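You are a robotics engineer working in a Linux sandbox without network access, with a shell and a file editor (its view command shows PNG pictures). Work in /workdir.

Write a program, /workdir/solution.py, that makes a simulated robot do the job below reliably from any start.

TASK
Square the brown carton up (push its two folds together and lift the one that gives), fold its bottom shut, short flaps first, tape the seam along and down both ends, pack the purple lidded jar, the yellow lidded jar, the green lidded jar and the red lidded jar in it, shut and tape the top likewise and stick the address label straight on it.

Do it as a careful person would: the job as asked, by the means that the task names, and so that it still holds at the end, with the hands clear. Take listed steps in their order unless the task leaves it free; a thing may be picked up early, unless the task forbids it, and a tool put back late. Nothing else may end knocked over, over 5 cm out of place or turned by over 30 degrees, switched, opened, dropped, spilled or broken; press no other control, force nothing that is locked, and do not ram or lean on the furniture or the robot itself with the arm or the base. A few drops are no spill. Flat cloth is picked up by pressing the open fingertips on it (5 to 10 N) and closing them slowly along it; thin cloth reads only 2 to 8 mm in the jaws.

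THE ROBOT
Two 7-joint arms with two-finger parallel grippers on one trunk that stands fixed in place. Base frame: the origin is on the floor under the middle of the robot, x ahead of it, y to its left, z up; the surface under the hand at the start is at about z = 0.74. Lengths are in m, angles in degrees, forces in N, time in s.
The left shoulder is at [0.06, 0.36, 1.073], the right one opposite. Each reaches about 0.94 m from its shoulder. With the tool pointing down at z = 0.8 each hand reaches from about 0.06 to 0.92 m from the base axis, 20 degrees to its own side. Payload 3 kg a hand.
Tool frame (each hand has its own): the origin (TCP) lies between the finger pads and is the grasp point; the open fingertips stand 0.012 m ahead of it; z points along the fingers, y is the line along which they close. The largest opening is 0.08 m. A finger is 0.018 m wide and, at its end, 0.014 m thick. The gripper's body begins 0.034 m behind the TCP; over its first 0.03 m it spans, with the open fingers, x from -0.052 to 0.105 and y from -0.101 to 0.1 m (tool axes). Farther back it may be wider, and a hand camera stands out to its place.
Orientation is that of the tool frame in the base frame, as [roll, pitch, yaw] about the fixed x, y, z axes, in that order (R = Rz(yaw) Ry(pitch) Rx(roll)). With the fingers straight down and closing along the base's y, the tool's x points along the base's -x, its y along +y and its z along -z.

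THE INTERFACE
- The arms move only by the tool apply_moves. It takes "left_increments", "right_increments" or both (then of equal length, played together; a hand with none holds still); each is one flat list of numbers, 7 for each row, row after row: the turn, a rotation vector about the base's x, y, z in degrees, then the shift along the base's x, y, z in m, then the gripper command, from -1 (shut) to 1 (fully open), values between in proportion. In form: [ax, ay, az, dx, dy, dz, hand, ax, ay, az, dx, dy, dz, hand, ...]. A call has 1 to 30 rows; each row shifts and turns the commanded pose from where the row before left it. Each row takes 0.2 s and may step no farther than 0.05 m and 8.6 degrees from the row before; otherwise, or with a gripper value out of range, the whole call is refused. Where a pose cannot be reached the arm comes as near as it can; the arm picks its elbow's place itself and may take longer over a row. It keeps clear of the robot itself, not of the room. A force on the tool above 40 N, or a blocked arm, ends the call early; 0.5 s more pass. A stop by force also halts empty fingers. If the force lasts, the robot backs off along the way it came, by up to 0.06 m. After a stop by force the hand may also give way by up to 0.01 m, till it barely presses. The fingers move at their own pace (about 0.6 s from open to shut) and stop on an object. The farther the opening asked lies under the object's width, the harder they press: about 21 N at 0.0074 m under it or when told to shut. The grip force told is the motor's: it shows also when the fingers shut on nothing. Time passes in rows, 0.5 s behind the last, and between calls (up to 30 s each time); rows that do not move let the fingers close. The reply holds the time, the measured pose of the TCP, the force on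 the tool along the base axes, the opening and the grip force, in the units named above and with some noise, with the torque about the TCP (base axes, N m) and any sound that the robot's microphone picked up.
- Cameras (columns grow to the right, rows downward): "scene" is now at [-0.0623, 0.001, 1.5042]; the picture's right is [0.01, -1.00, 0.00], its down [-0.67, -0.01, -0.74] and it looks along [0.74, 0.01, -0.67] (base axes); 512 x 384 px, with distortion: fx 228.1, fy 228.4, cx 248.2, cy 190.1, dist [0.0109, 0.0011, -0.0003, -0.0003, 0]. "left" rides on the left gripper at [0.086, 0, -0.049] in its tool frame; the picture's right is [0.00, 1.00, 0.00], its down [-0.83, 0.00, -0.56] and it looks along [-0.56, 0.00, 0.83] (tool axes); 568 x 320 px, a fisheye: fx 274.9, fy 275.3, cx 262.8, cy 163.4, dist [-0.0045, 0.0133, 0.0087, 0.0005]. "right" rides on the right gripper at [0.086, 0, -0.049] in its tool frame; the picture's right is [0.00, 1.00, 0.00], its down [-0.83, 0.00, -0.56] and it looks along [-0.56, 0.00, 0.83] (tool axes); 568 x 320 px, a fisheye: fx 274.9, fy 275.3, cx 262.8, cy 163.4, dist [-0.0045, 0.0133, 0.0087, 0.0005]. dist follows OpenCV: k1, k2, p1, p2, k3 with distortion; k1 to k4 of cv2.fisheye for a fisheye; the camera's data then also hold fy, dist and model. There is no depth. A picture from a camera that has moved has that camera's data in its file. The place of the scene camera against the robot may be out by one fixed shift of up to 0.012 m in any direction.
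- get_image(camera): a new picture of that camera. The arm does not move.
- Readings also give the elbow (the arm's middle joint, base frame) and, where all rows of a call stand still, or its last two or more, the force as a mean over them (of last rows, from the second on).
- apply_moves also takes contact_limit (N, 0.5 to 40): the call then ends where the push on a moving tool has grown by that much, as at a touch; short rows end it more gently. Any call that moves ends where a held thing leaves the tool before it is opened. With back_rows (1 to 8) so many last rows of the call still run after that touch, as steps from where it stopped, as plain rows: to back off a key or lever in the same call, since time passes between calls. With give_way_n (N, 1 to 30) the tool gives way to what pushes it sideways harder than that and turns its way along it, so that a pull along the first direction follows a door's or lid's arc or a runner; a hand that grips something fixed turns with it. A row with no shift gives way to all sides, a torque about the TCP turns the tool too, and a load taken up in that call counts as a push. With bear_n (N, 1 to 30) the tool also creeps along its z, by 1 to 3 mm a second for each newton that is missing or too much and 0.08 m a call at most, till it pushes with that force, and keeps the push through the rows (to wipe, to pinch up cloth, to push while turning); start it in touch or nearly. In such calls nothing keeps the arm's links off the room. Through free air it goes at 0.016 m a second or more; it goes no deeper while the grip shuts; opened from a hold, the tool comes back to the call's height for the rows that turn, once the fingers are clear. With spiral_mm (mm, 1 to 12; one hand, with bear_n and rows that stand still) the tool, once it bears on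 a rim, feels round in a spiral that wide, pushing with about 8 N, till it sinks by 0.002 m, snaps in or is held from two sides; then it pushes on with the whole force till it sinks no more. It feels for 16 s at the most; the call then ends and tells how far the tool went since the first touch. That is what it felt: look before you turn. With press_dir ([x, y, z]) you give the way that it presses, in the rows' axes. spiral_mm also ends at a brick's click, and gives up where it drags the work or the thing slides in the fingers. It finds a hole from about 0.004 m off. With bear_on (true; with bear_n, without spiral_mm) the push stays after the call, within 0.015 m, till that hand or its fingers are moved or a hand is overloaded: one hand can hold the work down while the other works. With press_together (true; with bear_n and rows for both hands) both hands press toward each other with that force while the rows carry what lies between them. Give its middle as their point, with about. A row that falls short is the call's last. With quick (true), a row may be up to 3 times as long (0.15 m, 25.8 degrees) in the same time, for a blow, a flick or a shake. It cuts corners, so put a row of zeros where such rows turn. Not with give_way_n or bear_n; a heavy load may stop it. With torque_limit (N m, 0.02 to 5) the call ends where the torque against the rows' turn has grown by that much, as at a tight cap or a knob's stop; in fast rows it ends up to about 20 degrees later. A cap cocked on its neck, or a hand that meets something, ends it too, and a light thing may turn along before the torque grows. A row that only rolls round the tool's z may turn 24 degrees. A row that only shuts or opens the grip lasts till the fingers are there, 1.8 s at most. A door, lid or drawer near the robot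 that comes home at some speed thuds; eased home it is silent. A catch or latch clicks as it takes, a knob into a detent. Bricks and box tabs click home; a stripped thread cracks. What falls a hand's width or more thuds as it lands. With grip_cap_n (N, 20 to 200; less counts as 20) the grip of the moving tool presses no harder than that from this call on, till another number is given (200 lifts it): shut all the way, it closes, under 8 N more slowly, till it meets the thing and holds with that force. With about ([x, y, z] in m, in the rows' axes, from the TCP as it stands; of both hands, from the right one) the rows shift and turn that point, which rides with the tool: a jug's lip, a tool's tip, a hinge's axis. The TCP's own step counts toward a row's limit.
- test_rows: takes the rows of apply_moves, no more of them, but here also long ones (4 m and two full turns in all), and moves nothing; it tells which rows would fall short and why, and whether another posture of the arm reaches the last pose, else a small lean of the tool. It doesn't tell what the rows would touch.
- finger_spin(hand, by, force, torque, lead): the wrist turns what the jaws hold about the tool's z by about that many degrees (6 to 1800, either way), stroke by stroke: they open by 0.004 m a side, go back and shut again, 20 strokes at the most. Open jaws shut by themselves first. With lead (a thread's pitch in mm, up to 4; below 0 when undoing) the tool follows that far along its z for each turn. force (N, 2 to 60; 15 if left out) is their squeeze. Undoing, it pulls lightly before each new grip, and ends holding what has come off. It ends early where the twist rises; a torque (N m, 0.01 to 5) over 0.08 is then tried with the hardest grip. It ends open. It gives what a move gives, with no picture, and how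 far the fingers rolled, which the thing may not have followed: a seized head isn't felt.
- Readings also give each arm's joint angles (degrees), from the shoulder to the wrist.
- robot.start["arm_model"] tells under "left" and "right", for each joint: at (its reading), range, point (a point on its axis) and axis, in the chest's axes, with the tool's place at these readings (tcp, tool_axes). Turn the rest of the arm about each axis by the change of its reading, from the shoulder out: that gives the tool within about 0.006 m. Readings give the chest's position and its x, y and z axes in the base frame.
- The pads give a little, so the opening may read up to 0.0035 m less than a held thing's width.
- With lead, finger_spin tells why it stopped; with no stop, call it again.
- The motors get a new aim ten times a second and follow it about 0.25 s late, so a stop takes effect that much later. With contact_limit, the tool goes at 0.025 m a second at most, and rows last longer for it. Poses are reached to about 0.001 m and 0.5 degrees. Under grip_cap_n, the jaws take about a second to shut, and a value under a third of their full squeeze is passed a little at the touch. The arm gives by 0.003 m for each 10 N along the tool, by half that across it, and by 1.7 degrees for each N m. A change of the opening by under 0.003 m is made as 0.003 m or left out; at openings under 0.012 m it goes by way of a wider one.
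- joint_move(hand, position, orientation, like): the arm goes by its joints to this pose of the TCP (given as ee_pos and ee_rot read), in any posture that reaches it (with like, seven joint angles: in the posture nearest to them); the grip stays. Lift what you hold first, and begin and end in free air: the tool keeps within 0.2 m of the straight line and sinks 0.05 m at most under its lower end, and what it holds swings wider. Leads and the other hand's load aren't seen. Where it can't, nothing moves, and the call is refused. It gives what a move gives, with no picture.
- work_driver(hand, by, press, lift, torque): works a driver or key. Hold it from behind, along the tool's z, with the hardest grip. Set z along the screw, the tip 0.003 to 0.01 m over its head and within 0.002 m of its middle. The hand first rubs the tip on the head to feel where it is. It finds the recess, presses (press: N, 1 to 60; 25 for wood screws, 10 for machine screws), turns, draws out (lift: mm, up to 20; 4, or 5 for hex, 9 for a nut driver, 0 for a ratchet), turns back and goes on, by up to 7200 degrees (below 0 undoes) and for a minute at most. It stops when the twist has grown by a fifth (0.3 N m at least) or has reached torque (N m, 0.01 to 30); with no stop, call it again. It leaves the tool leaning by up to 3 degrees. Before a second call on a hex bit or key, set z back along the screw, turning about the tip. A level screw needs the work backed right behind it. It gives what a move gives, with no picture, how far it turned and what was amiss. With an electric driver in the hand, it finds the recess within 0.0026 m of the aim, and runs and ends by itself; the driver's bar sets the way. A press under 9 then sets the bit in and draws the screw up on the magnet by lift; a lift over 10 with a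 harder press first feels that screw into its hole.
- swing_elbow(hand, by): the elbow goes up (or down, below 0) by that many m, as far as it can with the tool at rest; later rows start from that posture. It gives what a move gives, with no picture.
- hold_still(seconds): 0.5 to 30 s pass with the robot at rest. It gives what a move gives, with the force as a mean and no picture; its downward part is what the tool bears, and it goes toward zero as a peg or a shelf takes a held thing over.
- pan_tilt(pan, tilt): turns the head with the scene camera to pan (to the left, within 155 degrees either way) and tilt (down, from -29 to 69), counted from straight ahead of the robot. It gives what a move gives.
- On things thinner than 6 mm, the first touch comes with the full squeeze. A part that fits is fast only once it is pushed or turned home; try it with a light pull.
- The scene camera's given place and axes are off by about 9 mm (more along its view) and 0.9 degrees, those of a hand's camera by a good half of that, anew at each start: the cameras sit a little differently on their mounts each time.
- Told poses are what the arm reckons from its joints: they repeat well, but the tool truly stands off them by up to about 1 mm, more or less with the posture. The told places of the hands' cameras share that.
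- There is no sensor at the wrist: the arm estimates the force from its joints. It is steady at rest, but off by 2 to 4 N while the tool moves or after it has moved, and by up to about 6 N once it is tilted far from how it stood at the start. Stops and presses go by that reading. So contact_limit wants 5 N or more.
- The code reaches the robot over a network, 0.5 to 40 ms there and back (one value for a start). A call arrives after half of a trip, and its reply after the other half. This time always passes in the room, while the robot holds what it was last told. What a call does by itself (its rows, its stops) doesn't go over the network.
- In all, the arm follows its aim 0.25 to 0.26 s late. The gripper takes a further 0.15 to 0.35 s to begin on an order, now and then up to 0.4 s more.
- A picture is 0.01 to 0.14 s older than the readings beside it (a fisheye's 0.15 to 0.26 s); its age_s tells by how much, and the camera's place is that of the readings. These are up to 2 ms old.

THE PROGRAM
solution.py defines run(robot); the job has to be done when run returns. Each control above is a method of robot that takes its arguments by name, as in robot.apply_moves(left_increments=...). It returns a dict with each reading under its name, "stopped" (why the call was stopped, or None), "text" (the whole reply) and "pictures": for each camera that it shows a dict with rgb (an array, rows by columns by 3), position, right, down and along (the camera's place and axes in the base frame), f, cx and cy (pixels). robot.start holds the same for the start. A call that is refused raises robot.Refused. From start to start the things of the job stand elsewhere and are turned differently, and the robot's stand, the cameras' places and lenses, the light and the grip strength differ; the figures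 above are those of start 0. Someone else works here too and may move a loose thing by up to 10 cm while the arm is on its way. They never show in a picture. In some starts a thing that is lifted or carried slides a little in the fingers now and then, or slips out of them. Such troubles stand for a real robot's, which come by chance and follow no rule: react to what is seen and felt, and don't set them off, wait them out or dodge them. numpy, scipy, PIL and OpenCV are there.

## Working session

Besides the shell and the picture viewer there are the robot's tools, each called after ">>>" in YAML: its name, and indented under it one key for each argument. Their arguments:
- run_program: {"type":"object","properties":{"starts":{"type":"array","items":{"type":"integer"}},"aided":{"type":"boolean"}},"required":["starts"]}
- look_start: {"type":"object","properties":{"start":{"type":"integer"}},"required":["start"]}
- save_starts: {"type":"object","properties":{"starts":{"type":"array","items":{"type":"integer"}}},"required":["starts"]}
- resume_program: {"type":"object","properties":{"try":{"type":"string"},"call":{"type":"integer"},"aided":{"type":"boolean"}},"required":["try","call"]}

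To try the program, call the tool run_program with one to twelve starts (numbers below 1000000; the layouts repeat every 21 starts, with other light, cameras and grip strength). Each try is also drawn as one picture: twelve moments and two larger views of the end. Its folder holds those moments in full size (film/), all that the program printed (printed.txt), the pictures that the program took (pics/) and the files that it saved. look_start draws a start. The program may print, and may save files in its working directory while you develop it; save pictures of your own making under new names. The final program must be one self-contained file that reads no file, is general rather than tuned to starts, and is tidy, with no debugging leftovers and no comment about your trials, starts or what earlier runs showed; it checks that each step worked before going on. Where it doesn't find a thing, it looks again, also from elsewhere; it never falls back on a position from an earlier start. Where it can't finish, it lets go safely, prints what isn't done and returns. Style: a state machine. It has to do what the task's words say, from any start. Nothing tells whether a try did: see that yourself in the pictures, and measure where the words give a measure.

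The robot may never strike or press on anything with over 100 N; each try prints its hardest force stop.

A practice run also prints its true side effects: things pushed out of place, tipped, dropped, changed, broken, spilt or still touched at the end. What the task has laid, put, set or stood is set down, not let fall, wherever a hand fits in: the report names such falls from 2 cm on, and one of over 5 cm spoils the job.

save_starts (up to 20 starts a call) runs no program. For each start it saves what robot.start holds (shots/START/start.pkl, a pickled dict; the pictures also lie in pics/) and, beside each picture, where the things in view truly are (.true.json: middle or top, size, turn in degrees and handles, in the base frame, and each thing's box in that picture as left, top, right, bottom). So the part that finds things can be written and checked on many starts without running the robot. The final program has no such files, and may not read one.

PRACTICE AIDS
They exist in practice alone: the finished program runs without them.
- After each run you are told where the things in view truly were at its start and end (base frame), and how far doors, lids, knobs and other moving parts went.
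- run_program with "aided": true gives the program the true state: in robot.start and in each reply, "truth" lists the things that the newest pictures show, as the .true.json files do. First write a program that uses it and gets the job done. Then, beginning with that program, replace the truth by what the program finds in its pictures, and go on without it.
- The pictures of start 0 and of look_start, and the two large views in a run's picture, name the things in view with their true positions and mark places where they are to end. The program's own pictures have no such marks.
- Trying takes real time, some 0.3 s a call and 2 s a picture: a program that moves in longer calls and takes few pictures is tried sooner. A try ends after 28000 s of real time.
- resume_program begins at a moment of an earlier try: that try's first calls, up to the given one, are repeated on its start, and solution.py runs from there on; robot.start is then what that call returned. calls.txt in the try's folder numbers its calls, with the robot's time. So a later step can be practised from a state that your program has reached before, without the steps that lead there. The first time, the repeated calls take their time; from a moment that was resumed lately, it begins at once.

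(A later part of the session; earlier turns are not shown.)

```bash
cd /workdir && cat src/a_base.py
```

```text
"""Erects a flat carton, tapes its bottom, packs four jars, tapes its top and labels it."""
import collections
import contextlib
import functools
import itertools
import math

import cv2
import numpy as np
from scipy.optimize import least_squares
from scipy.spatial.transform import Rotation

# ---------------------------------------------------------------- geometry

X, Y, Z = np.eye(3)
HANDS = ("left", "right")
SIDE = {"left": 1, "right": -1}
OPEN, SHUT = 1.0, -1.0

TABLE = 0.74            # height of the table top
TIP = 0.012             # the fingertips stand this far ahead of the TCP
FINGER_HALF = 0.009     # half the width of a finger
FINGER_THICK = 0.014
WRIST = 0.207           # from the TCP to the wrist
UPRIGHT_REACH = 0.788   # from the shoulder, with the fingers straight down
SHOULDER = {h: np.array([0.06, SIDE[h] * 0.36, 1.073]) for h in HANDS}


def vec(*values):
    return np.array(values, float)


def unit(v):
    return np.asarray(v, float) / np.linalg.norm(v)


def sind(angle):
    return math.sin(math.radians(angle))


def cosd(angle):
    return math.cos(math.radians(angle))


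def rot(axis, angle):
    return Rotation.from_rotvec(unit(axis) * math.radians(angle)).as_matrix()


def heading(angle):
    return vec(cosd(angle), sind(angle), 0)


def level(point, z):
    return vec(point[0], point[1], z)


def frame(z, x):
    """Tool orientation with the fingers along z and the camera toward x."""
    z = unit(z)
    x = unit(x - z * np.dot(x, z))
    return np.column_stack([x, np.cross(z, x), z])


def leaning(outward, lean):
    """Fingers down, with the hand leaning to the side that its camera is on."""
    return frame(-Z * cosd(lean) - outward * sind(lean), outward)


def between(a, b, share):
    return (1 - share) * np.asarray(a, float) + share * np.asarray(b, float)


def of(hand, value):
    """A hand's value out of a pair for left and right, or the one value that both share."""
    return value if np.isscalar(value) else value[HANDS.index(hand)]


def opening(gap):
    """The gripper command for a gap between the fingers."""
    return gap / 0.04 - 1


DOWN = frame(-Z, -X)


class Setback(Exception):
    """A step did not have its effect."""


# ---------------------------------------------------------------- arms


class Arms:
    """Moves the hands through waypoints (position, orientation, grip); None keeps a value."""

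    def __init__(self, robot):
        self.robot = robot
        self.reading = dict(robot.start)
        self.aim = {h: self.pose(h) for h in HANDS}
        self.grip = {h: float(np.clip(opening(self.gap(h)), SHUT, OPEN)) for h in HANDS}
        self.sounds = []

    def pose(self, hand):
        turn = Rotation.from_euler("xyz", self.reading[hand + "_ee_rot"], degrees=True)
        return vec(*self.reading[hand + "_ee_pos"]), turn.as_matrix()

    def force(self, hand):
        return vec(*self.reading[hand + "_wrist_force"])

    def gap(self, hand):
        return self.reading[hand + "_finger_gap"]

    def holds(self, hand, width):
        return self.grip[hand] == SHUT and -min(0.005, width / 2) < self.gap(hand) - width < 0.012

    def call(self, control, **arguments):
        try:
            reply = getattr(self.robot, control)(**arguments)
        except self.robot.Refused as refusal:
            raise Setback(str(refusal)) from refusal
        self.reading.update(reply)
        self.sounds += [line for line in reply["text"].splitlines() if line.startswith("heard")]
        return reply

    def heard(self, sound):
        return any(sound in line for line in self.sounds)

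    def wait(self, seconds):
        self.call("hold_still", seconds=seconds)

    def go(self, left=None, right=None, step=0.04, turn=7.0, **options):
        """Returns True if the hands got through, False if a contact stopped them."""
        paths = {h: [w] if isinstance(w, tuple) else w for h, w in zip(HANDS, (left, right)) if w}
        rows, ends = self._rows(paths, step, turn)
        count = len(next(iter(rows.values())))
        for first in range(0, count, 30):
            part = {h + "_increments": np.ravel(rows[h][first:first + 30]).tolist() for h in rows}
            reply = self.call("apply_moves", **part, **options)
            short = [h for h in rows for line in reply["text"].splitlines()
                     if line.startswith(h) and "reach" in line]
            for h in rows:
                self.grip[h] = rows[h][min(first + 30, count) - 1][6]
            if reply["stopped"] or short:
                for h in rows:
                    self.aim[h] = self.pose(h)
                if reply["stopped"] and "contact_limit" in options and "left the tool" not in reply["stopped"]:
                    return False
                raise Setback(reply["stopped"] or f"the {short[0]} hand fell short of its aim")
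        for h in rows:
            self.aim[h] = ends[h][:2]
        return True

    def _rows(self, paths, step, turn):
        rows = {h: [] for h in paths}
        now = {h: (*self.aim[h], self.grip[h]) for h in paths}
        for i in range(max(map(len, paths.values()))):
            legs, count = {}, 1
            for h, path in paths.items():
                given = (path[i] if i < len(path) else ()) + (None,) * 3
                goal = tuple(old if new is None else new for old, new in zip(now[h], given))
                shift = goal[0] - now[h][0]
                spin = Rotation.from_matrix(goal[1] @ now[h][1].T).as_rotvec(degrees=True)
                count = max(count, math.ceil(np.linalg.norm(shift) / step - 1e-6),
                            math.ceil(np.linalg.norm(spin) / turn - 1e-6))
                legs[h], now[h] = (spin, shift), goal
            for h, (spin, shift) in legs.items():
                rows[h] += [[*(spin / count), *(shift / count), float(now[h][2])]] * count
        return rows, now

    def move(self, hand, path, **options):
        return self.go(**{hand: path}, **options)

    def both(self, path_of, **options):
        return self.go(**{h: path_of(h) for h in HANDS}, **options)

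    def shifted(self, hand, by):
        return (self.aim[hand][0] + by,)

    def bear_down(self, hand, path, force, **options):
        """Follows the path at whatever height keeps up the push."""
        self.move(hand, path, bear_n=force, press_dir=[0, 0, -1], **options)
        position, tool = self.aim[hand]
        self.aim[hand] = (level(position, self.pose(hand)[0][2]), tool)

    def realign(self, hand):
        """A free hand rests on its aim; where the reckoned aim has drifted off, the reading replaces it."""
        position, tool = self.pose(hand)[0], self.aim[hand][1]
        if np.linalg.norm(position - self.aim[hand][0]) > 0.002:
            self.aim[hand] = (position, tool)

    def set_grip(self, hand, grip):
        self.move(hand, [(None, None, grip)] * 4)

    def swing(self, hand, position, orientation, like):
        """Goes by the joints, into the posture nearest to `like`."""
        angles = Rotation.from_matrix(orientation).as_euler("xyz", degrees=True)
        reply = self.call("joint_move", hand=hand, position=position.tolist(),
                          orientation=angles.tolist(), like=list(like))
        self.aim[hand] = self.pose(hand) if reply["stopped"] else (position, orientation)
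        if reply["stopped"]:
            raise Setback(reply["stopped"])


# ---------------------------------------------------------------- the things

CARD = 0.0036           # thickness of the board
HALF_LENGTH = 0.0968    # from the carton's middle to a short flap's hinge
HALF_WIDTH = 0.0718     # from the carton's middle to a long flap's hinge
WALL = 0.101
FLAP = 0.07
FLAPS = ("left", "right", "near", "far")
SPLAYED, FOLDED = -40, 25     # flaps that rest beyond these angles count as bent out or in
LONG_FLAP = {"left": "left", "right": "right"}      # the flaps that each hand works
SHORT_FLAP = {"left": "near", "right": "far"}


class Flat:
    """The carton on its side; the middle of its lowest long wall is at `middle`."""

    def __init__(self, middle, yaw, angle=2.0):
        self.middle, self.yaw, self.angle = level(middle, 0), yaw, angle
        self.turn = rot(Z, yaw)

    def at(self, x, y, z):
        """x runs along the tube from the bottom flaps to the top flaps, y toward the left fold."""
        return self.middle + self.turn @ vec(x, y, z)


class Carton:
    """The standing carton: u runs along its seam, away from the robot, and v to the left of it."""

    def __init__(self, middle, yaw, upright, skew=0.0, flaps=None, shut=False):
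        self.yaw, self.upright, self.skew, self.shut = yaw, upright, skew, shut
        self.lid = level(middle, TABLE + WALL + CARD + (0 if upright else 0.0687))
        self.u, self.v = heading(yaw), heading(yaw + 90)
        self.flaps = flaps or dict.fromkeys(FLAPS, 0.0)

    def at(self, u, v, z):
        """A point measured from the middle of the shut upper face."""
        return self.lid + u * self.u + v * self.v + z * Z

    def locate(self, point):
        return (point - self.lid) @ self.u, (point - self.lid) @ self.v

    def contains(self, point):
        return all(np.abs(self.locate(point)) < (HALF_LENGTH, HALF_WIDTH))

    def hinge(self, flap):
        """The middle of an upper flap's hinge, and the way outward from its wall."""
        outward = {"left": self.v, "right": -self.v, "far": self.u, "near": -self.u}[flap]
        if flap in ("left", "right"):
            return self.lid + HALF_WIDTH * outward - CARD / 2 * Z, outward
        return self.lid + HALF_LENGTH * outward - 1.5 * CARD * Z, outward

    def on_flap(self, flap, angle, radius, face, lean, clear=0.0):
        """Fingertip on the outer (+1) or inner (-1) face of a flap; angles count inward from upright."""
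        hinge, outward = self.hinge(flap)
        along = cosd(angle) * Z - sind(angle) * outward
        normal = cosd(angle) * outward + sind(angle) * Z
        tool = leaning(outward, lean)
        return hinge + radius * along + face * (0.011 + clear) * normal - 0.003 * tool[:, 2], tool

    def at_rim(self, flap, angle, lap, lean):
        """The finger's side against the free edge of a splayed flap, its tip `lap` below that edge."""
        hinge, outward = self.hinge(flap)
        tool = leaning(outward, lean)
        rim = hinge + FLAP * (cosd(angle) * Z - sind(angle) * outward)
        return rim + (FINGER_HALF + 0.0015) * tool[:, 0] + (lap - TIP) * tool[:, 2], tool


class Gun:
    """The tape gun, placed by its handle's middle; x runs to its nose, and z is up while it lies on its plate."""

    def __init__(self, handle, yaw, pitch=0.0, roll=0.0):
        self.handle, self.pitch, self.roll = handle, pitch, roll
        self.yaw = (yaw + 145) % 360 - 145      # counted the way round that the wrist can follow
        self.turn = rot(Z, yaw) @ rot(Y, pitch) @ rot(X, roll)
        self.quarters = (round(roll / 90) + 1) % 4 - 1      # 0: on its plate, 2: on its roll, else on edge

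    def at(self, point):
        return self.handle + self.turn @ point

    def near(self, other, distance, angle):
        return (np.linalg.norm(self.at(GUN_HOLD) - other.at(GUN_HOLD)) < distance
                and abs(self.yaw - other.yaw) < angle)


GUN_HOLD = vec(0.043, 0, -0.003)       # points of the tape gun
GUN_WAIST = vec(0.012, 0, 0)
GUN_TAIL = vec(-0.043, 0, 0)
GUN_ROLL = vec(0.1265, 0.028, 0)
GUN_ROLLER = vec(0.232, -0.033, 0)
GUN_NOSE = vec(0.2445, -0.033, -0.029)
GUN_PLATE = vec(*[(x, y, -0.028) for x, y in ((0.054, 0.039), (0.159, 0.039), (0.239, -0.032), (0.234, -0.041),
                                              (0.157, -0.027), (0.054, -0.017), (0.054, 0.039))])
ROLL_RADIUS, ROLLER_RADIUS = 0.054, 0.0125
HANDLE = vec(0.12, 0.022, 0.034)
GUN_WEIGHT = 3.7
LID_RADIUS, JAR_HEIGHT = 0.025, 0.064
BOARD_TOP, FEEDER_TOP = TABLE + 0.01, TABLE + 0.075
JARS = ("purple", "yellow", "green", "red")
LABEL_LENGTH, LABEL_WIDTH = 0.114, 0.076
```

```bash
cd /workdir && sed -n 1,470p src/c_job.py
```

```text
# ---------------------------------------------------------------- the job

# Where the carton stands, bottom up and upright, to have both ends of its seam in reach of the tape gun:
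# its middle's distance from the table's front edge, its y and the seam's heading.
WORK_SPOT = {False: (0.103, -0.064, -6.0), True: (0.09, -0.075, -4.0)}
OVERHEAD = 1.05         # the TCP clears all things at this height
SQUARE = 72.0           # walls that rest at this angle are pushed square by their flaps

GUN_DROOP = 16.0        # the gun sags in the fingers by this angle when it is lifted
GUN_TOOL = rot(Y, -GUN_DROOP) @ DOWN    # the tool's orientation in the gun's axes
ROLLER_PUSH = 7.5       # the tape sticks under this force
AT_WALL = HALF_LENGTH + CARD / 2 + ROLLER_RADIUS    # where the roller touches an end wall
# How far ahead of its resting place and how high the handle's end goes while the gun's nose trails on the table.
TRAIL = ((0.2, 0.335), (0.08, 0.305), (-0.01, 0.277), (-0.09, 0.22), (-0.12, 0.16), (-0.09, 0.09), (0, 0.03))

JAR_PINCH = 0.013       # the fingers take this much of a lid, so that the hand stays above the carton's rim
LID_HOLD = 0.024        # a fallen jar is held this far from its middle,
LID_LEAN = 15.0         # with the hand leaning toward its lid
JAR_PLACES = dict(zip(JARS, ((-0.04, -0.031), (-0.04, 0.031), (0.033, -0.031), (0.033, 0.031))))
RIGHT_ASIDE = (vec(0.55, -0.33, 1.0), DOWN)

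LABEL_PINCH = 0.014
LABEL_PLACE = (-0.004, -0.028)

# Where the hands look from, as x, y, z and a turn about the vertical, and the middle and reach of their searches.
SURVEY = ((0.52, 0.3, 1.03, 0), (0.62, 0.24, 0.93, 70), (0.56, 0.33, 0.88, 0), (0.62, 0.42, 0.93, -70),
          (0.6, 0.2, 1.03, -20))
GUN_VIEWS = ((0.6, -0.42, 1.0, 0), (0.66, -0.45, 1.08, 40), (0.47, -0.4, 1.08, 0), (0.72, -0.26, 1.1, 0),
             (0.76, -0.28, 1.04, 70))
JAR_VIEWS = ((0.68, 0.24, 0.98, 0), (0.6, 0.4, 1.0, 0), (0.7, 0.3, 1.06, -50), (0.66, 0.1, 1.06, 0))
LABEL_VIEWS = ((0.66, -0.29, 0.98, 0), (0.66, -0.36, 1.06, 0), (0.7, -0.2, 1.06, 0))
JAR_AREA = (vec(0.76, 0.29, 0), 0.28)
LABEL_AREA = (vec(0.82, -0.29, FEEDER_TOP), 0.15)

# Joint angles that tell joint_move which of the arm's postures to take.
PLAIN_POSTURE = {"left": (-20, 15, 0, 110, 0, 55, -20), "right": (10, 15, 0, 110, 0, 55, 10)}
CLASP_POSTURE = {"left": (10, 52, 12, 86, 61, 62, -130), "right": (-11, 33, 21, 121, 90, 43, -148)}
PINCH_POSTURE = (65, 54, -7, 116, -118, 80, 84)
JAR_POSTURE = (-4, 40, 1, 119, 96, 71, 21)
LABEL_POSTURE = (-50, 57, 58, 108, -135, 25, 10)

PATIENCE = {"take_stock": 36, "recover": 12, "seize_gun": 15}     # visits to a state per stage of the job

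Load = collections.namedtuple("Load", "name hand width origin")


class Job:
    """The state machine: each state is a method that does one step and names the next state."""

    def __init__(self, robot):
        self.arms = Arms(robot)
        self.eyes = Eyes(self.arms)
        self.state, self.visits = "survey", collections.Counter()
        self.edge = self.flat = self.carton = None
        self.gun = self.gun_home = self.load = self.jar_foot = None
        self.jut = self.hanging = 0.0
        self.gun_astray = self.taped = self.labelled = False
        self.packed = []

    def work(self):
        while self.state != "done":
            try:
                self.state = self.step()
            except Setback as trouble:
                print(f"Setback in {self.state}: {trouble}")
                self.state = "done" if self.state == "give_up" else "recover"

    def step(self):
        stage = (self.state, self.carton is not None and self.carton.upright, len(self.packed))
        self.visits[stage] += 1
        if self.visits[stage] > PATIENCE.get(self.state, 6):
            return "give_up"
        return getattr(self, self.state)()

    def recover(self):
        """Goes on with what a hand still holds, or else clears the hands and looks at how things stand."""
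        arms, load = self.arms, self.load
        arms.wait(1)
        if load is None or not arms.holds(load.hand, load.width):
            self.load = None
            self.withdraw()
            return "take_stock" if self.carton else "size_up" if self.edge else "survey"
        with contextlib.suppress(Setback):
            arms.move(load.hand, arms.shifted(load.hand, 0.12 * Z), step=0.015)
        if load.name.split()[0] in JARS:
            arms.go(left=(vec(0.6, 0.25, 0.98),), step=0.025)
            self.hover("right")
            arms.go(right=RIGHT_ASIDE)
            return "put_jar"
        if load.name != "tape gun":
            return {"carton": "stand_carton", "fallen jar": "stand_jar", "stray gun": "bring_gun"}[load.name]
        u, v = self.carton.locate(arms.aim["right"][0])
        if v > -0.2:
            arms.go(right=self.nose_down(self.carton.at(max(u, -0.14), -0.2, 0), 0.19), step=0.025)
        return "return_gun"

    def withdraw(self):
        arms = self.arms
        arms.both(lambda h: [(None, None, min(OPEN, opening(arms.gap(h) + 0.012)))] * 4)
        for hand in HANDS:
            position, tool = arms.aim[hand]
            clear = position - 0.04 * tool[:, 2]
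            if position[2] < OVERHEAD - 0.03:
                with contextlib.suppress(Setback):      # a stretched arm rises as far as it can
                    arms.move(hand, [(clear,), (level(clear, OVERHEAD),)], step=0.02)
        for hand in HANDS:
            arms.swing(hand, vec(0.52, SIDE[hand] * 0.3, OVERHEAD), DOWN, PLAIN_POSTURE[hand])

    def give_up(self):
        upright = self.carton is not None and self.carton.upright
        steps = {"squaring the carton up": self.carton is not None,
                 "shutting and taping the bottom": upright or self.taped,
                 **{f"packing the {colour} jar": colour in self.packed for colour in JARS},
                 "shutting and taping the top": upright and self.taped,
                 "putting the tape gun back": not self.gun_astray,
                 "sticking the label on straight": self.labelled}
        print("Not done: " + "; ".join(step for step, done in steps.items() if not done))
        if self.load:
            hand, (position, tool) = self.load.hand, self.load.origin
            self.arms.move(hand, [(position + 0.15 * Z, tool), (position + 0.02 * Z,)], step=0.02)
            self.set_down(position)
        self.withdraw()
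        return "done"

    # ---- holding

    def grasp(self, name, hand, width):
        """Shuts the hand on a thing and lifts it a little, to see that it holds."""
        arms = self.arms
        arms.set_grip(hand, SHUT)
        if not arms.holds(hand, width):
            raise Setback(f"the fingers have not taken the {name}")
        self.load = Load(name, hand, width, arms.aim[hand])
        arms.move(hand, arms.shifted(hand, 0.03 * Z), step=0.01)

    def set_down(self, place):
        """Lowers the load till it is there or stands on something, and lets it go."""
        _, hand, width, _ = self.load
        self.arms.move(hand, (place,), step=0.004, contact_limit=12)
        self.load = None
        self.arms.set_grip(hand, opening(min(0.06, width + 0.026)))

    # ---- looking

    def survey(self):
        """Shows each hand's camera its side of the table from several sides, to learn how it truly sits."""
        arms, views = self.arms, {h: [] for h in HANDS}
        for x, y, z, turn in SURVEY:
            arms.both(lambda h: (vec(x, SIDE[h] * y - 0.03, z), rot(Z, SIDE[h] * turn) @ DOWN, OPEN))
            for view, hand in zip(self.eyes.shoot(*HANDS), HANDS):
                views[hand].append(view)
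        if not all(self.eyes.calibrate(hand, views[hand]) for hand in HANDS):
            raise Setback("the pictures of the table do not agree")
        self.edge = self.eyes.table_edge(views["left"] + views["right"])
        self.flat = Flat(vec(self.edge + 0.17, 0.01, 0), 0.0)
        return "size_up"

    def find(self, name, finder, *viewpoints):
        """Looks from one viewpoint after the other, each the poses of one or both hands, till the thing is seen."""
        arms = self.arms
        for poses in viewpoints:
            arms.go(**{h: [(level(arms.aim[h][0], max(position[2], arms.aim[h][0][2])),), (position, tool, OPEN)]
                       for h, (position, tool) in poses.items()})
            found = finder(self.eyes.shoot(*poses))
            for hand in poses:
                arms.realign(hand)
            if found is not None:
                return found
        raise Setback(f"the {name} is not to be seen")

    def scan(self, name, finder, hand, spots):
        return self.find(name, finder, *({hand: (vec(x, y, z), rot(Z, turn) @ DOWN)} for x, y, z, turn in spots))

    def size_up(self):
        """Looks at the lying carton and names the step that is due."""
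        guess = self.flat
        self.flat = flat = self.find(
            "flat carton", lambda views: self.eyes.flat(views, guess),
            *({h: (guess.at(-0.04, SIDE[h] * 0.13 - 0.06, z), leaning(heading(SIDE[h] * turn), 0)) for h in HANDS}
              for z, turn in ((0.97, 110), (1.08, 130))))
        off = np.abs(flat.middle - self.at_edge().middle)
        if flat.angle < 14:
            return "square_up" if off.max() < 0.013 and abs(flat.yaw) < 5 else "draw_near"
        return "pinch_flap" if off[0] < 0.025 and off[1] < 0.06 and abs(flat.yaw) < 12 else "draw_near"

    def hover(self, *hands):
        """Raises the hands beside the standing carton, their cameras toward it, and finds it."""
        for _ in range(3):
            guess = self.carton
            self.carton = self.find(
                "carton", lambda views: self.eyes.carton(views, guess),
                *({h: (guess.at(-0.03, SIDE[h] * aside, z), leaning(SIDE[h] * guess.v, lean)) for h in hands}
                  for aside, z, lean in ((0.09, 0.14, 5), (0.14, 0.22, 0))))
            if np.linalg.norm(self.carton.lid - guess.lid) < 0.03:
                break
        return self.carton

    def take_stock(self):
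        """Looks at the standing carton and names the step that is due."""
        carton = self.hover(*HANDS)
        long, short = ([carton.flaps[flap] for flap in pair.values()] for pair in (LONG_FLAP, SHORT_FLAP))
        if self.gun_astray:
            return "seize_gun"
        if self.taped:
            return "fetch_label" if carton.upright else "turn_over"
        if carton.shut:
            return "check_tape"
        if carton.upright and len(self.packed) < len(JARS):
            if max(long + short) > SPLAYED:
                return "splay_long" if max(long) > SPLAYED else "splay_short"
            self.packed = [colour for colour in JARS if self.eyes.in_carton(self.eyes.latest, colour, carton)]
            if len(self.packed) < len(JARS):
                return "take_jar"
        if min(long) > FOLDED:
            return "hold_shut"
        if min(short) > FOLDED:
            return "fold_long"
        if max(long) > SPLAYED:
            return "splay_long"
        return "raise_short" if min(short) < -FOLDED else "fold_short"

    def expect(self, flaps, angle):
        self.carton.flaps.update(dict.fromkeys(flaps.values(), angle))
        return "take_stock"

    # ---- squaring up

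    def at_edge(self, angle=2.0):
        return Flat(vec(self.edge + 0.06, 0, 0), 0.0, angle)

    def on_work_spot(self, upright):
        inset, y, yaw = WORK_SPOT[upright]
        return Carton(vec(self.edge + inset, y, 0), yaw, upright)

    def draw_near(self):
        """Slides the lying carton square to the table's edge, till its bottom flaps overhang it."""
        arms, flat, goal = self.arms, self.flat, self.at_edge(self.flat.angle)
        angle = flat.angle if flat.angle > 45 else 2.0
        spot, top = (-0.01, -0.015 - 0.07 * cosd(angle)), TABLE + 2 * CARD + 0.14 * sind(angle) + TIP
        arms.go(left=(vec(0.6, 0.25, 0.97),),
                right=[(flat.at(*spot, top + 0.1), flat.turn @ DOWN, OPEN), (flat.at(*spot, top + 0.011),)])
        arms.go(right=(flat.at(*spot, top - 0.006),), step=0.005)
        arms.go(right=(goal.at(*spot, top - 0.006), DOWN), step=0.015, turn=3)
        self.flat = goal
        return "size_up"

    def square_up(self):
        """Pushes the two folds together and lifts the right one, which gives."""
        arms, flat = self.arms, self.flat

        def left_tip(lean, squeeze):
            tool = flat.turn @ rot(X, -lean) @ DOWN
            return flat.at(0, 0.1237 - squeeze, TABLE - 0.0002) - tool @ vec(0, FINGER_THICK, TIP), tool

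        def right_tip(angle, squeeze):
            height = TABLE + TIP + 0.0013 + 0.14 * (sind(angle) - 0.035)
            return flat.at(0, -0.109 - 0.14 * cosd(angle) + squeeze, height), flat.turn @ DOWN

        arms.go(left=(flat.at(0, 0.125, 0.8), flat.turn @ DOWN, SHUT),
                right=(flat.at(0, -0.265, 0.8), flat.turn @ DOWN, SHUT))
        for left, right, step in ((0.762, 0.762, 0.02), (0.7545, 0.7545, 0.003), (0.7515, 0.7533, 0.001)):
            arms.go(left=(flat.at(0, 0.12, left),), right=(flat.at(0, -0.26, right),), step=step)
        squeeze = 0.0
        for _ in range(12):
            arms.go(left=left_tip(0, squeeze), right=right_tip(2, squeeze), step=0.004)
            push = (arms.force("left") - arms.force("right")) @ flat.turn[:, 1] / 2
            if push > 26:
                break
            squeeze += min(0.005, (29 - push) / 4000)
        for angle, lean, share in ((6, 0, 1), (12, 0, 1), (20, 0, 0.8), (30, 12, 0.5), (42, 19, 0.4), (55, 24, 0.35)):
            arms.go(left=left_tip(lean, squeeze * share), right=right_tip(angle, squeeze * share), step=0.005, turn=2)
        arms.wait(3)
        arms.go(right=[right_tip(angle, 0) for angle in (50, 40, 30, 22)], step=0.01)
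        arms.go(left=arms.shifted("left", flat.turn @ vec(0, 0.02, 0.01)),
                right=arms.shifted("right", flat.turn @ vec(0, -0.03, 0)))
        flat.angle = 22.0
        return "size_up"

    def pinch_flap(self):
        """Takes the carton by its lowest flap, where that overhangs the table."""
        arms, flat = self.arms, self.flat
        pinch, back = flat.at(-0.1055, -0.015, TABLE + CARD / 2), -flat.turn[:, 0]
        arms.go(left=(vec(0.45, 0.1, 0.95), DOWN, opening(0.016)), right=(flat.at(-0.05, -0.28, 0.95), DOWN))
        arms.swing("left", pinch + 0.06 * back + 0.03 * Z, flat.turn @ frame(X, Y), PINCH_POSTURE)
        arms.go(left=(pinch + 0.04 * back,))
        arms.go(left=(pinch,), step=0.015)
        arms.set_grip("left", SHUT)
        if not arms.holds("left", CARD):
            raise Setback("the flap is not between the fingers")
        return "crease" if flat.angle < SQUARE else "upend"

    def crease(self):
        """Bends the walls past square and holds them there, so that they stay square."""
        arms, flat = self.arms, self.flat

        def on_wall(angle):
            if angle < 90:
                return (flat.at(-0.02, -0.112 - 0.14 * cosd(angle), 0.754 + max(0.0, 0.14 * sind(angle) - 0.025)),)
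            return (flat.at(-0.02, -0.110 - 0.11 * cosd(angle), 0.754 + 0.11 * sind(angle) + (angle - 90) / 20000),)

        arms.go(right=[(flat.at(-0.02, -0.27, 0.92), flat.turn @ DOWN, SHUT), (flat.at(-0.02, -0.26, 0.775),)])
        arms.go(right=[on_wall(angle) for angle in (20, 30, 42, 55, 70, 85, 100, 112, 125, 132)], step=0.015)
        arms.wait(25)
        arms.go(right=[on_wall(angle) for angle in (120, 100, 80, 70)], step=0.03)
        flat.angle = 86.0
        flat.angle = self.find("opened carton", lambda views: self.eyes.flat(views, flat),
                               *({"right": (flat.at(-0.04, y, z), leaning(heading(-110), 0))}
                                 for y, z in ((-0.16, 1.05), (-0.25, 1.0)))).angle
        return "crease" if flat.angle < SQUARE else "upend"

    def upend(self):
        """Swings the carton up, till it hangs from the flap."""
        arms, flat = self.arms, self.flat
        pinch, tool = arms.aim["left"]
        ahead, across = flat.turn[:, 0], flat.turn[:, 1]
        arms.go(right=(vec(0.55, -0.44, 1.0), DOWN))
        self.grasp("carton", "left", CARD)
        arms.go(left=[(pinch + 0.06 * sind(a) * ahead + (0.04 + 0.226 * sind(a)) * Z, rot(across, a) @ tool)
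                      for a in range(0, 91, 15)])
        return "stand_carton"

    def stand_carton(self):
        """Stands the carton, bottom up, on the work spot."""
        carton = self.on_work_spot(upright=False)
        place = carton.at(0.007, -HALF_WIDTH, 0.0572)
        self.arms.go(left=(place + 0.04 * Z, frame(-Z, -carton.u)))
        self.arms.go(left=(place + 0.015 * Z,), step=0.01)
        self.carton = carton
        self.set_down(place)
        return "take_stock"

    # ---- flaps

    def press_flaps(self, flaps, angles, radius, face, lean, grip, step=0.015):
        """Takes both hands' fingertips along with their flaps; a pair gives left's and right's value."""
        self.arms.both(lambda h: [self.carton.on_flap(flaps[h], of(h, a), radius, face, of(h, lean)) + (grip,)
                                  for a in angles], step=step)

    def over_flaps(self, goal_of, grip):
        """Brings both hands over their goals beside the flaps, well apart on the way, and lowers them."""
        carton = self.carton

        def path(hand):
            position, tool = goal_of(hand)
            above = level(position, carton.lid[2] + 0.11)
            away = level(position - carton.lid, 0)
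            wide = above + max(0.0, 0.125 - np.linalg.norm(away)) * unit(away)
            return [(wide, tool, grip), (above,)]

        self.arms.both(path)
        self.arms.both(goal_of, step=0.02)

    def bend_out(self, flaps, lean, last_lean, farthest):
        carton = self.carton
        self.over_flaps(lambda h: carton.on_flap(flaps[h], max(0, carton.flaps[flaps[h]]),
                                                 0.055, -1, of(h, lean), 0.005), SHUT)
        for angle, share in ((-20, 0.25), (-45, 0.75), (-70, 1), (-90, 1)):
            self.press_flaps(flaps, (angle + 10, angle), 0.052, -1, between(lean, last_lean, share), SHUT)
        self.press_flaps(flaps, [between((-90, -90), farthest, 0.5), farthest], 0.052, -1, last_lean, SHUT)
        self.arms.wait(8)
        self.press_flaps(flaps, (-90, -70, -45), 0.052, -1, last_lean, SHUT, step=0.02)

    def splay_long(self):
        """Bends the long flaps outward, out of the way of the short ones and of the hand that packs."""
        upright = self.carton.upright
        self.bend_out(LONG_FLAP, (20, 20), (0, 0), (-118, -118) if upright else (-90, -90))
        return self.expect(LONG_FLAP, -70 if upright else -52)

    def splay_short(self):
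        self.bend_out(SHORT_FLAP, (26, 8), (22, 0), (-125, -102))
        return self.expect(SHORT_FLAP, -65)

    def beside(self, flap, lean):
        """Where a finger can come down outside a splayed flap without meeting it."""
        position, tool = self.carton.at_rim(flap, -78, 0.036, lean)
        return position + (0.012 + 0.036 * sind(max(lean, 0))) * self.carton.hinge(flap)[1], tool

    def catch(self, flap, lean, last_lean):
        """The path on which a finger comes from outside against a splayed flap's edge and raises it."""
        return [self.carton.at_rim(flap, angle, lap, between(lean, last_lean, share))
                for angle, lap, share in ((-78, 0.036, 0), (-66, 0.034, 0), (-55, 0.031, 0.15), (-42, 0.027, 0.4),
                                          (-30, 0.023, 0.7), (-15, 0.018, 1))]

    def raise_short(self):
        lean = (20, -14)
        self.over_flaps(lambda h: self.beside(SHORT_FLAP[h], of(h, lean)), SHUT)
        self.arms.both(lambda h: self.catch(SHORT_FLAP[h], of(h, lean), of(h, (24, 4))), step=0.01)
        self.press_flaps(SHORT_FLAP, (0, 20), 0.052, 1, (27, 7), SHUT, step=0.01)
        self.press_flaps(SHORT_FLAP, (35, 50), 0.052, 1, (34, 10), SHUT, step=0.01)
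        self.arms.wait(3)
        self.press_flaps(SHORT_FLAP, (30, 10, -10), 0.055, 1, (28, 6), SHUT)
        return self.expect(SHORT_FLAP, 6)

    def fold_short(self):
        """Open fingers, held square, also push the carton square; the hands lean out to keep the wrists apart."""
        grip = opening(0.06)
        self.over_flaps(lambda h: self.carton.on_flap(SHORT_FLAP[h], min(0, self.carton.flaps[SHORT_FLAP[h]]),
                                                      0.057, 1, of(h, (22, 1)), 0.012), grip)
        for angles, radius, lean in (((10, 20, 33), 0.052, (28, 8)), ((45, 58, 70), 0.05, (37, 13)),
                                     ((82,), 0.048, (39, 15)), ((92, 100), 0.045, (40, 16))):
            self.press_flaps(SHORT_FLAP, angles, radius, 1, lean, grip, step=0.01)
        self.arms.wait(8)
        self.press_flaps(SHORT_FLAP, (75, 50), 0.05, 1, (38, 13), grip, step=0.02)
        return self.expect(SHORT_FLAP, 55)

    def fold_one(self, hand, most_lean):
        arms, carton, flap = self.arms, self.carton, LONG_FLAP[hand]
        start, tool = self.beside(flap, 14)
        arms.move(hand, (level(start, carton.lid[2] + 0.08), tool, SHUT))
        arms.move(hand, (start,), step=0.02)
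        arms.move(hand, self.catch(flap, 14, 14), step=0.01)
        for angle, radius, share in ((0, 0.055, 0.4), (24, 0.05, 0.6), (36, 0.05, 0.72), (50, 0.048, 0.86),
                                     (65, 0.046, 1), (80, 0.045, 1), (90, 0.045, 1)):
            arms.move(hand, carton.on_flap(flap, angle, radius, 1, share * most_lean), step=0.008)

    def fold_long(self):
        """One hand holds both short flaps down while the other folds a long one onto them."""
        arms, carton = self.arms, self.carton
        tool = leaning(-carton.v, 3)
        arms.go(left=(carton.at(0, 0.16, 0.12),), right=(carton.at(0, -0.052, 0.08), tool, OPEN))
        arms.go(right=(carton.at(0, -0.052, 0.001),), step=0.008)
        self.fold_one("left", 38)
        arms.go(right=(carton.at(0, -0.072, 0.07),))
        self.fold_one("right", 34)
        arms.wait(10)
        self.press_flaps(LONG_FLAP, (70, 50), 0.045, 1, 34, SHUT, step=0.02)
        return self.expect(LONG_FLAP, 45)

    # ---- taping

    def press_down(self, hand, force, most):
        """Lowers a hand that is about to touch till it bears down with that force."""
        arms = self.arms
        rest, depth = arms.force(hand)[2], 0.0
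        while depth < most:
            missing = force - (arms.force(hand)[2] - rest)
            if missing < 2:
                return
            stride = min(0.008, missing / 1800)
            depth += stride
            arms.move(hand, arms.shifted(hand, -stride * Z), step=0.004)
        if arms.force(hand)[2] - rest < force / 2:
            raise Setback("nothing is under the hand")

    def hold_shut(self):
        """The left hand presses both long flaps down, a finger on each, and so also holds the carton in place."""
        arms, carton = self.arms, self.carton
        tool = leaning(-carton.u, 20)
        arms.go(left=[(carton.at(-0.06, 0.05, 0.12), None, OPEN), (carton.at(-0.06, 0, 0.085), tool)],
                right=[(carton.at(-0.03, -0.25, 0.14),), (level(vec(0.6, -0.42, 0), 1.0), DOWN)])
        arms.go(left=(carton.at(-0.06, 0, 0.02),), step=0.008)
        self.press_down("left", 20, 0.03)
        return "take_gun"

    def find_gun(self):
        views = []

        def finder(latest):
            views.extend(latest)
            return self.eyes.gun(latest) if len(views) < len(GUN_VIEWS) else self.eyes.gun(views, fallen=True)

        return self.scan("tape gun", finder, "right", GUN_VIEWS)

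    @staticmethod
    def tipped(place, yaw, pitch, clearance):
        """The tool's pose over `place` that has the gun nose down by `pitch` and so far above the table."""
        gun = rot(Z, yaw) @ rot(Y, pitch)
        return level(place, TABLE + clearance + (gun @ (GUN_HOLD - GUN_NOSE))[2]), gun @ GUN_TOOL
```

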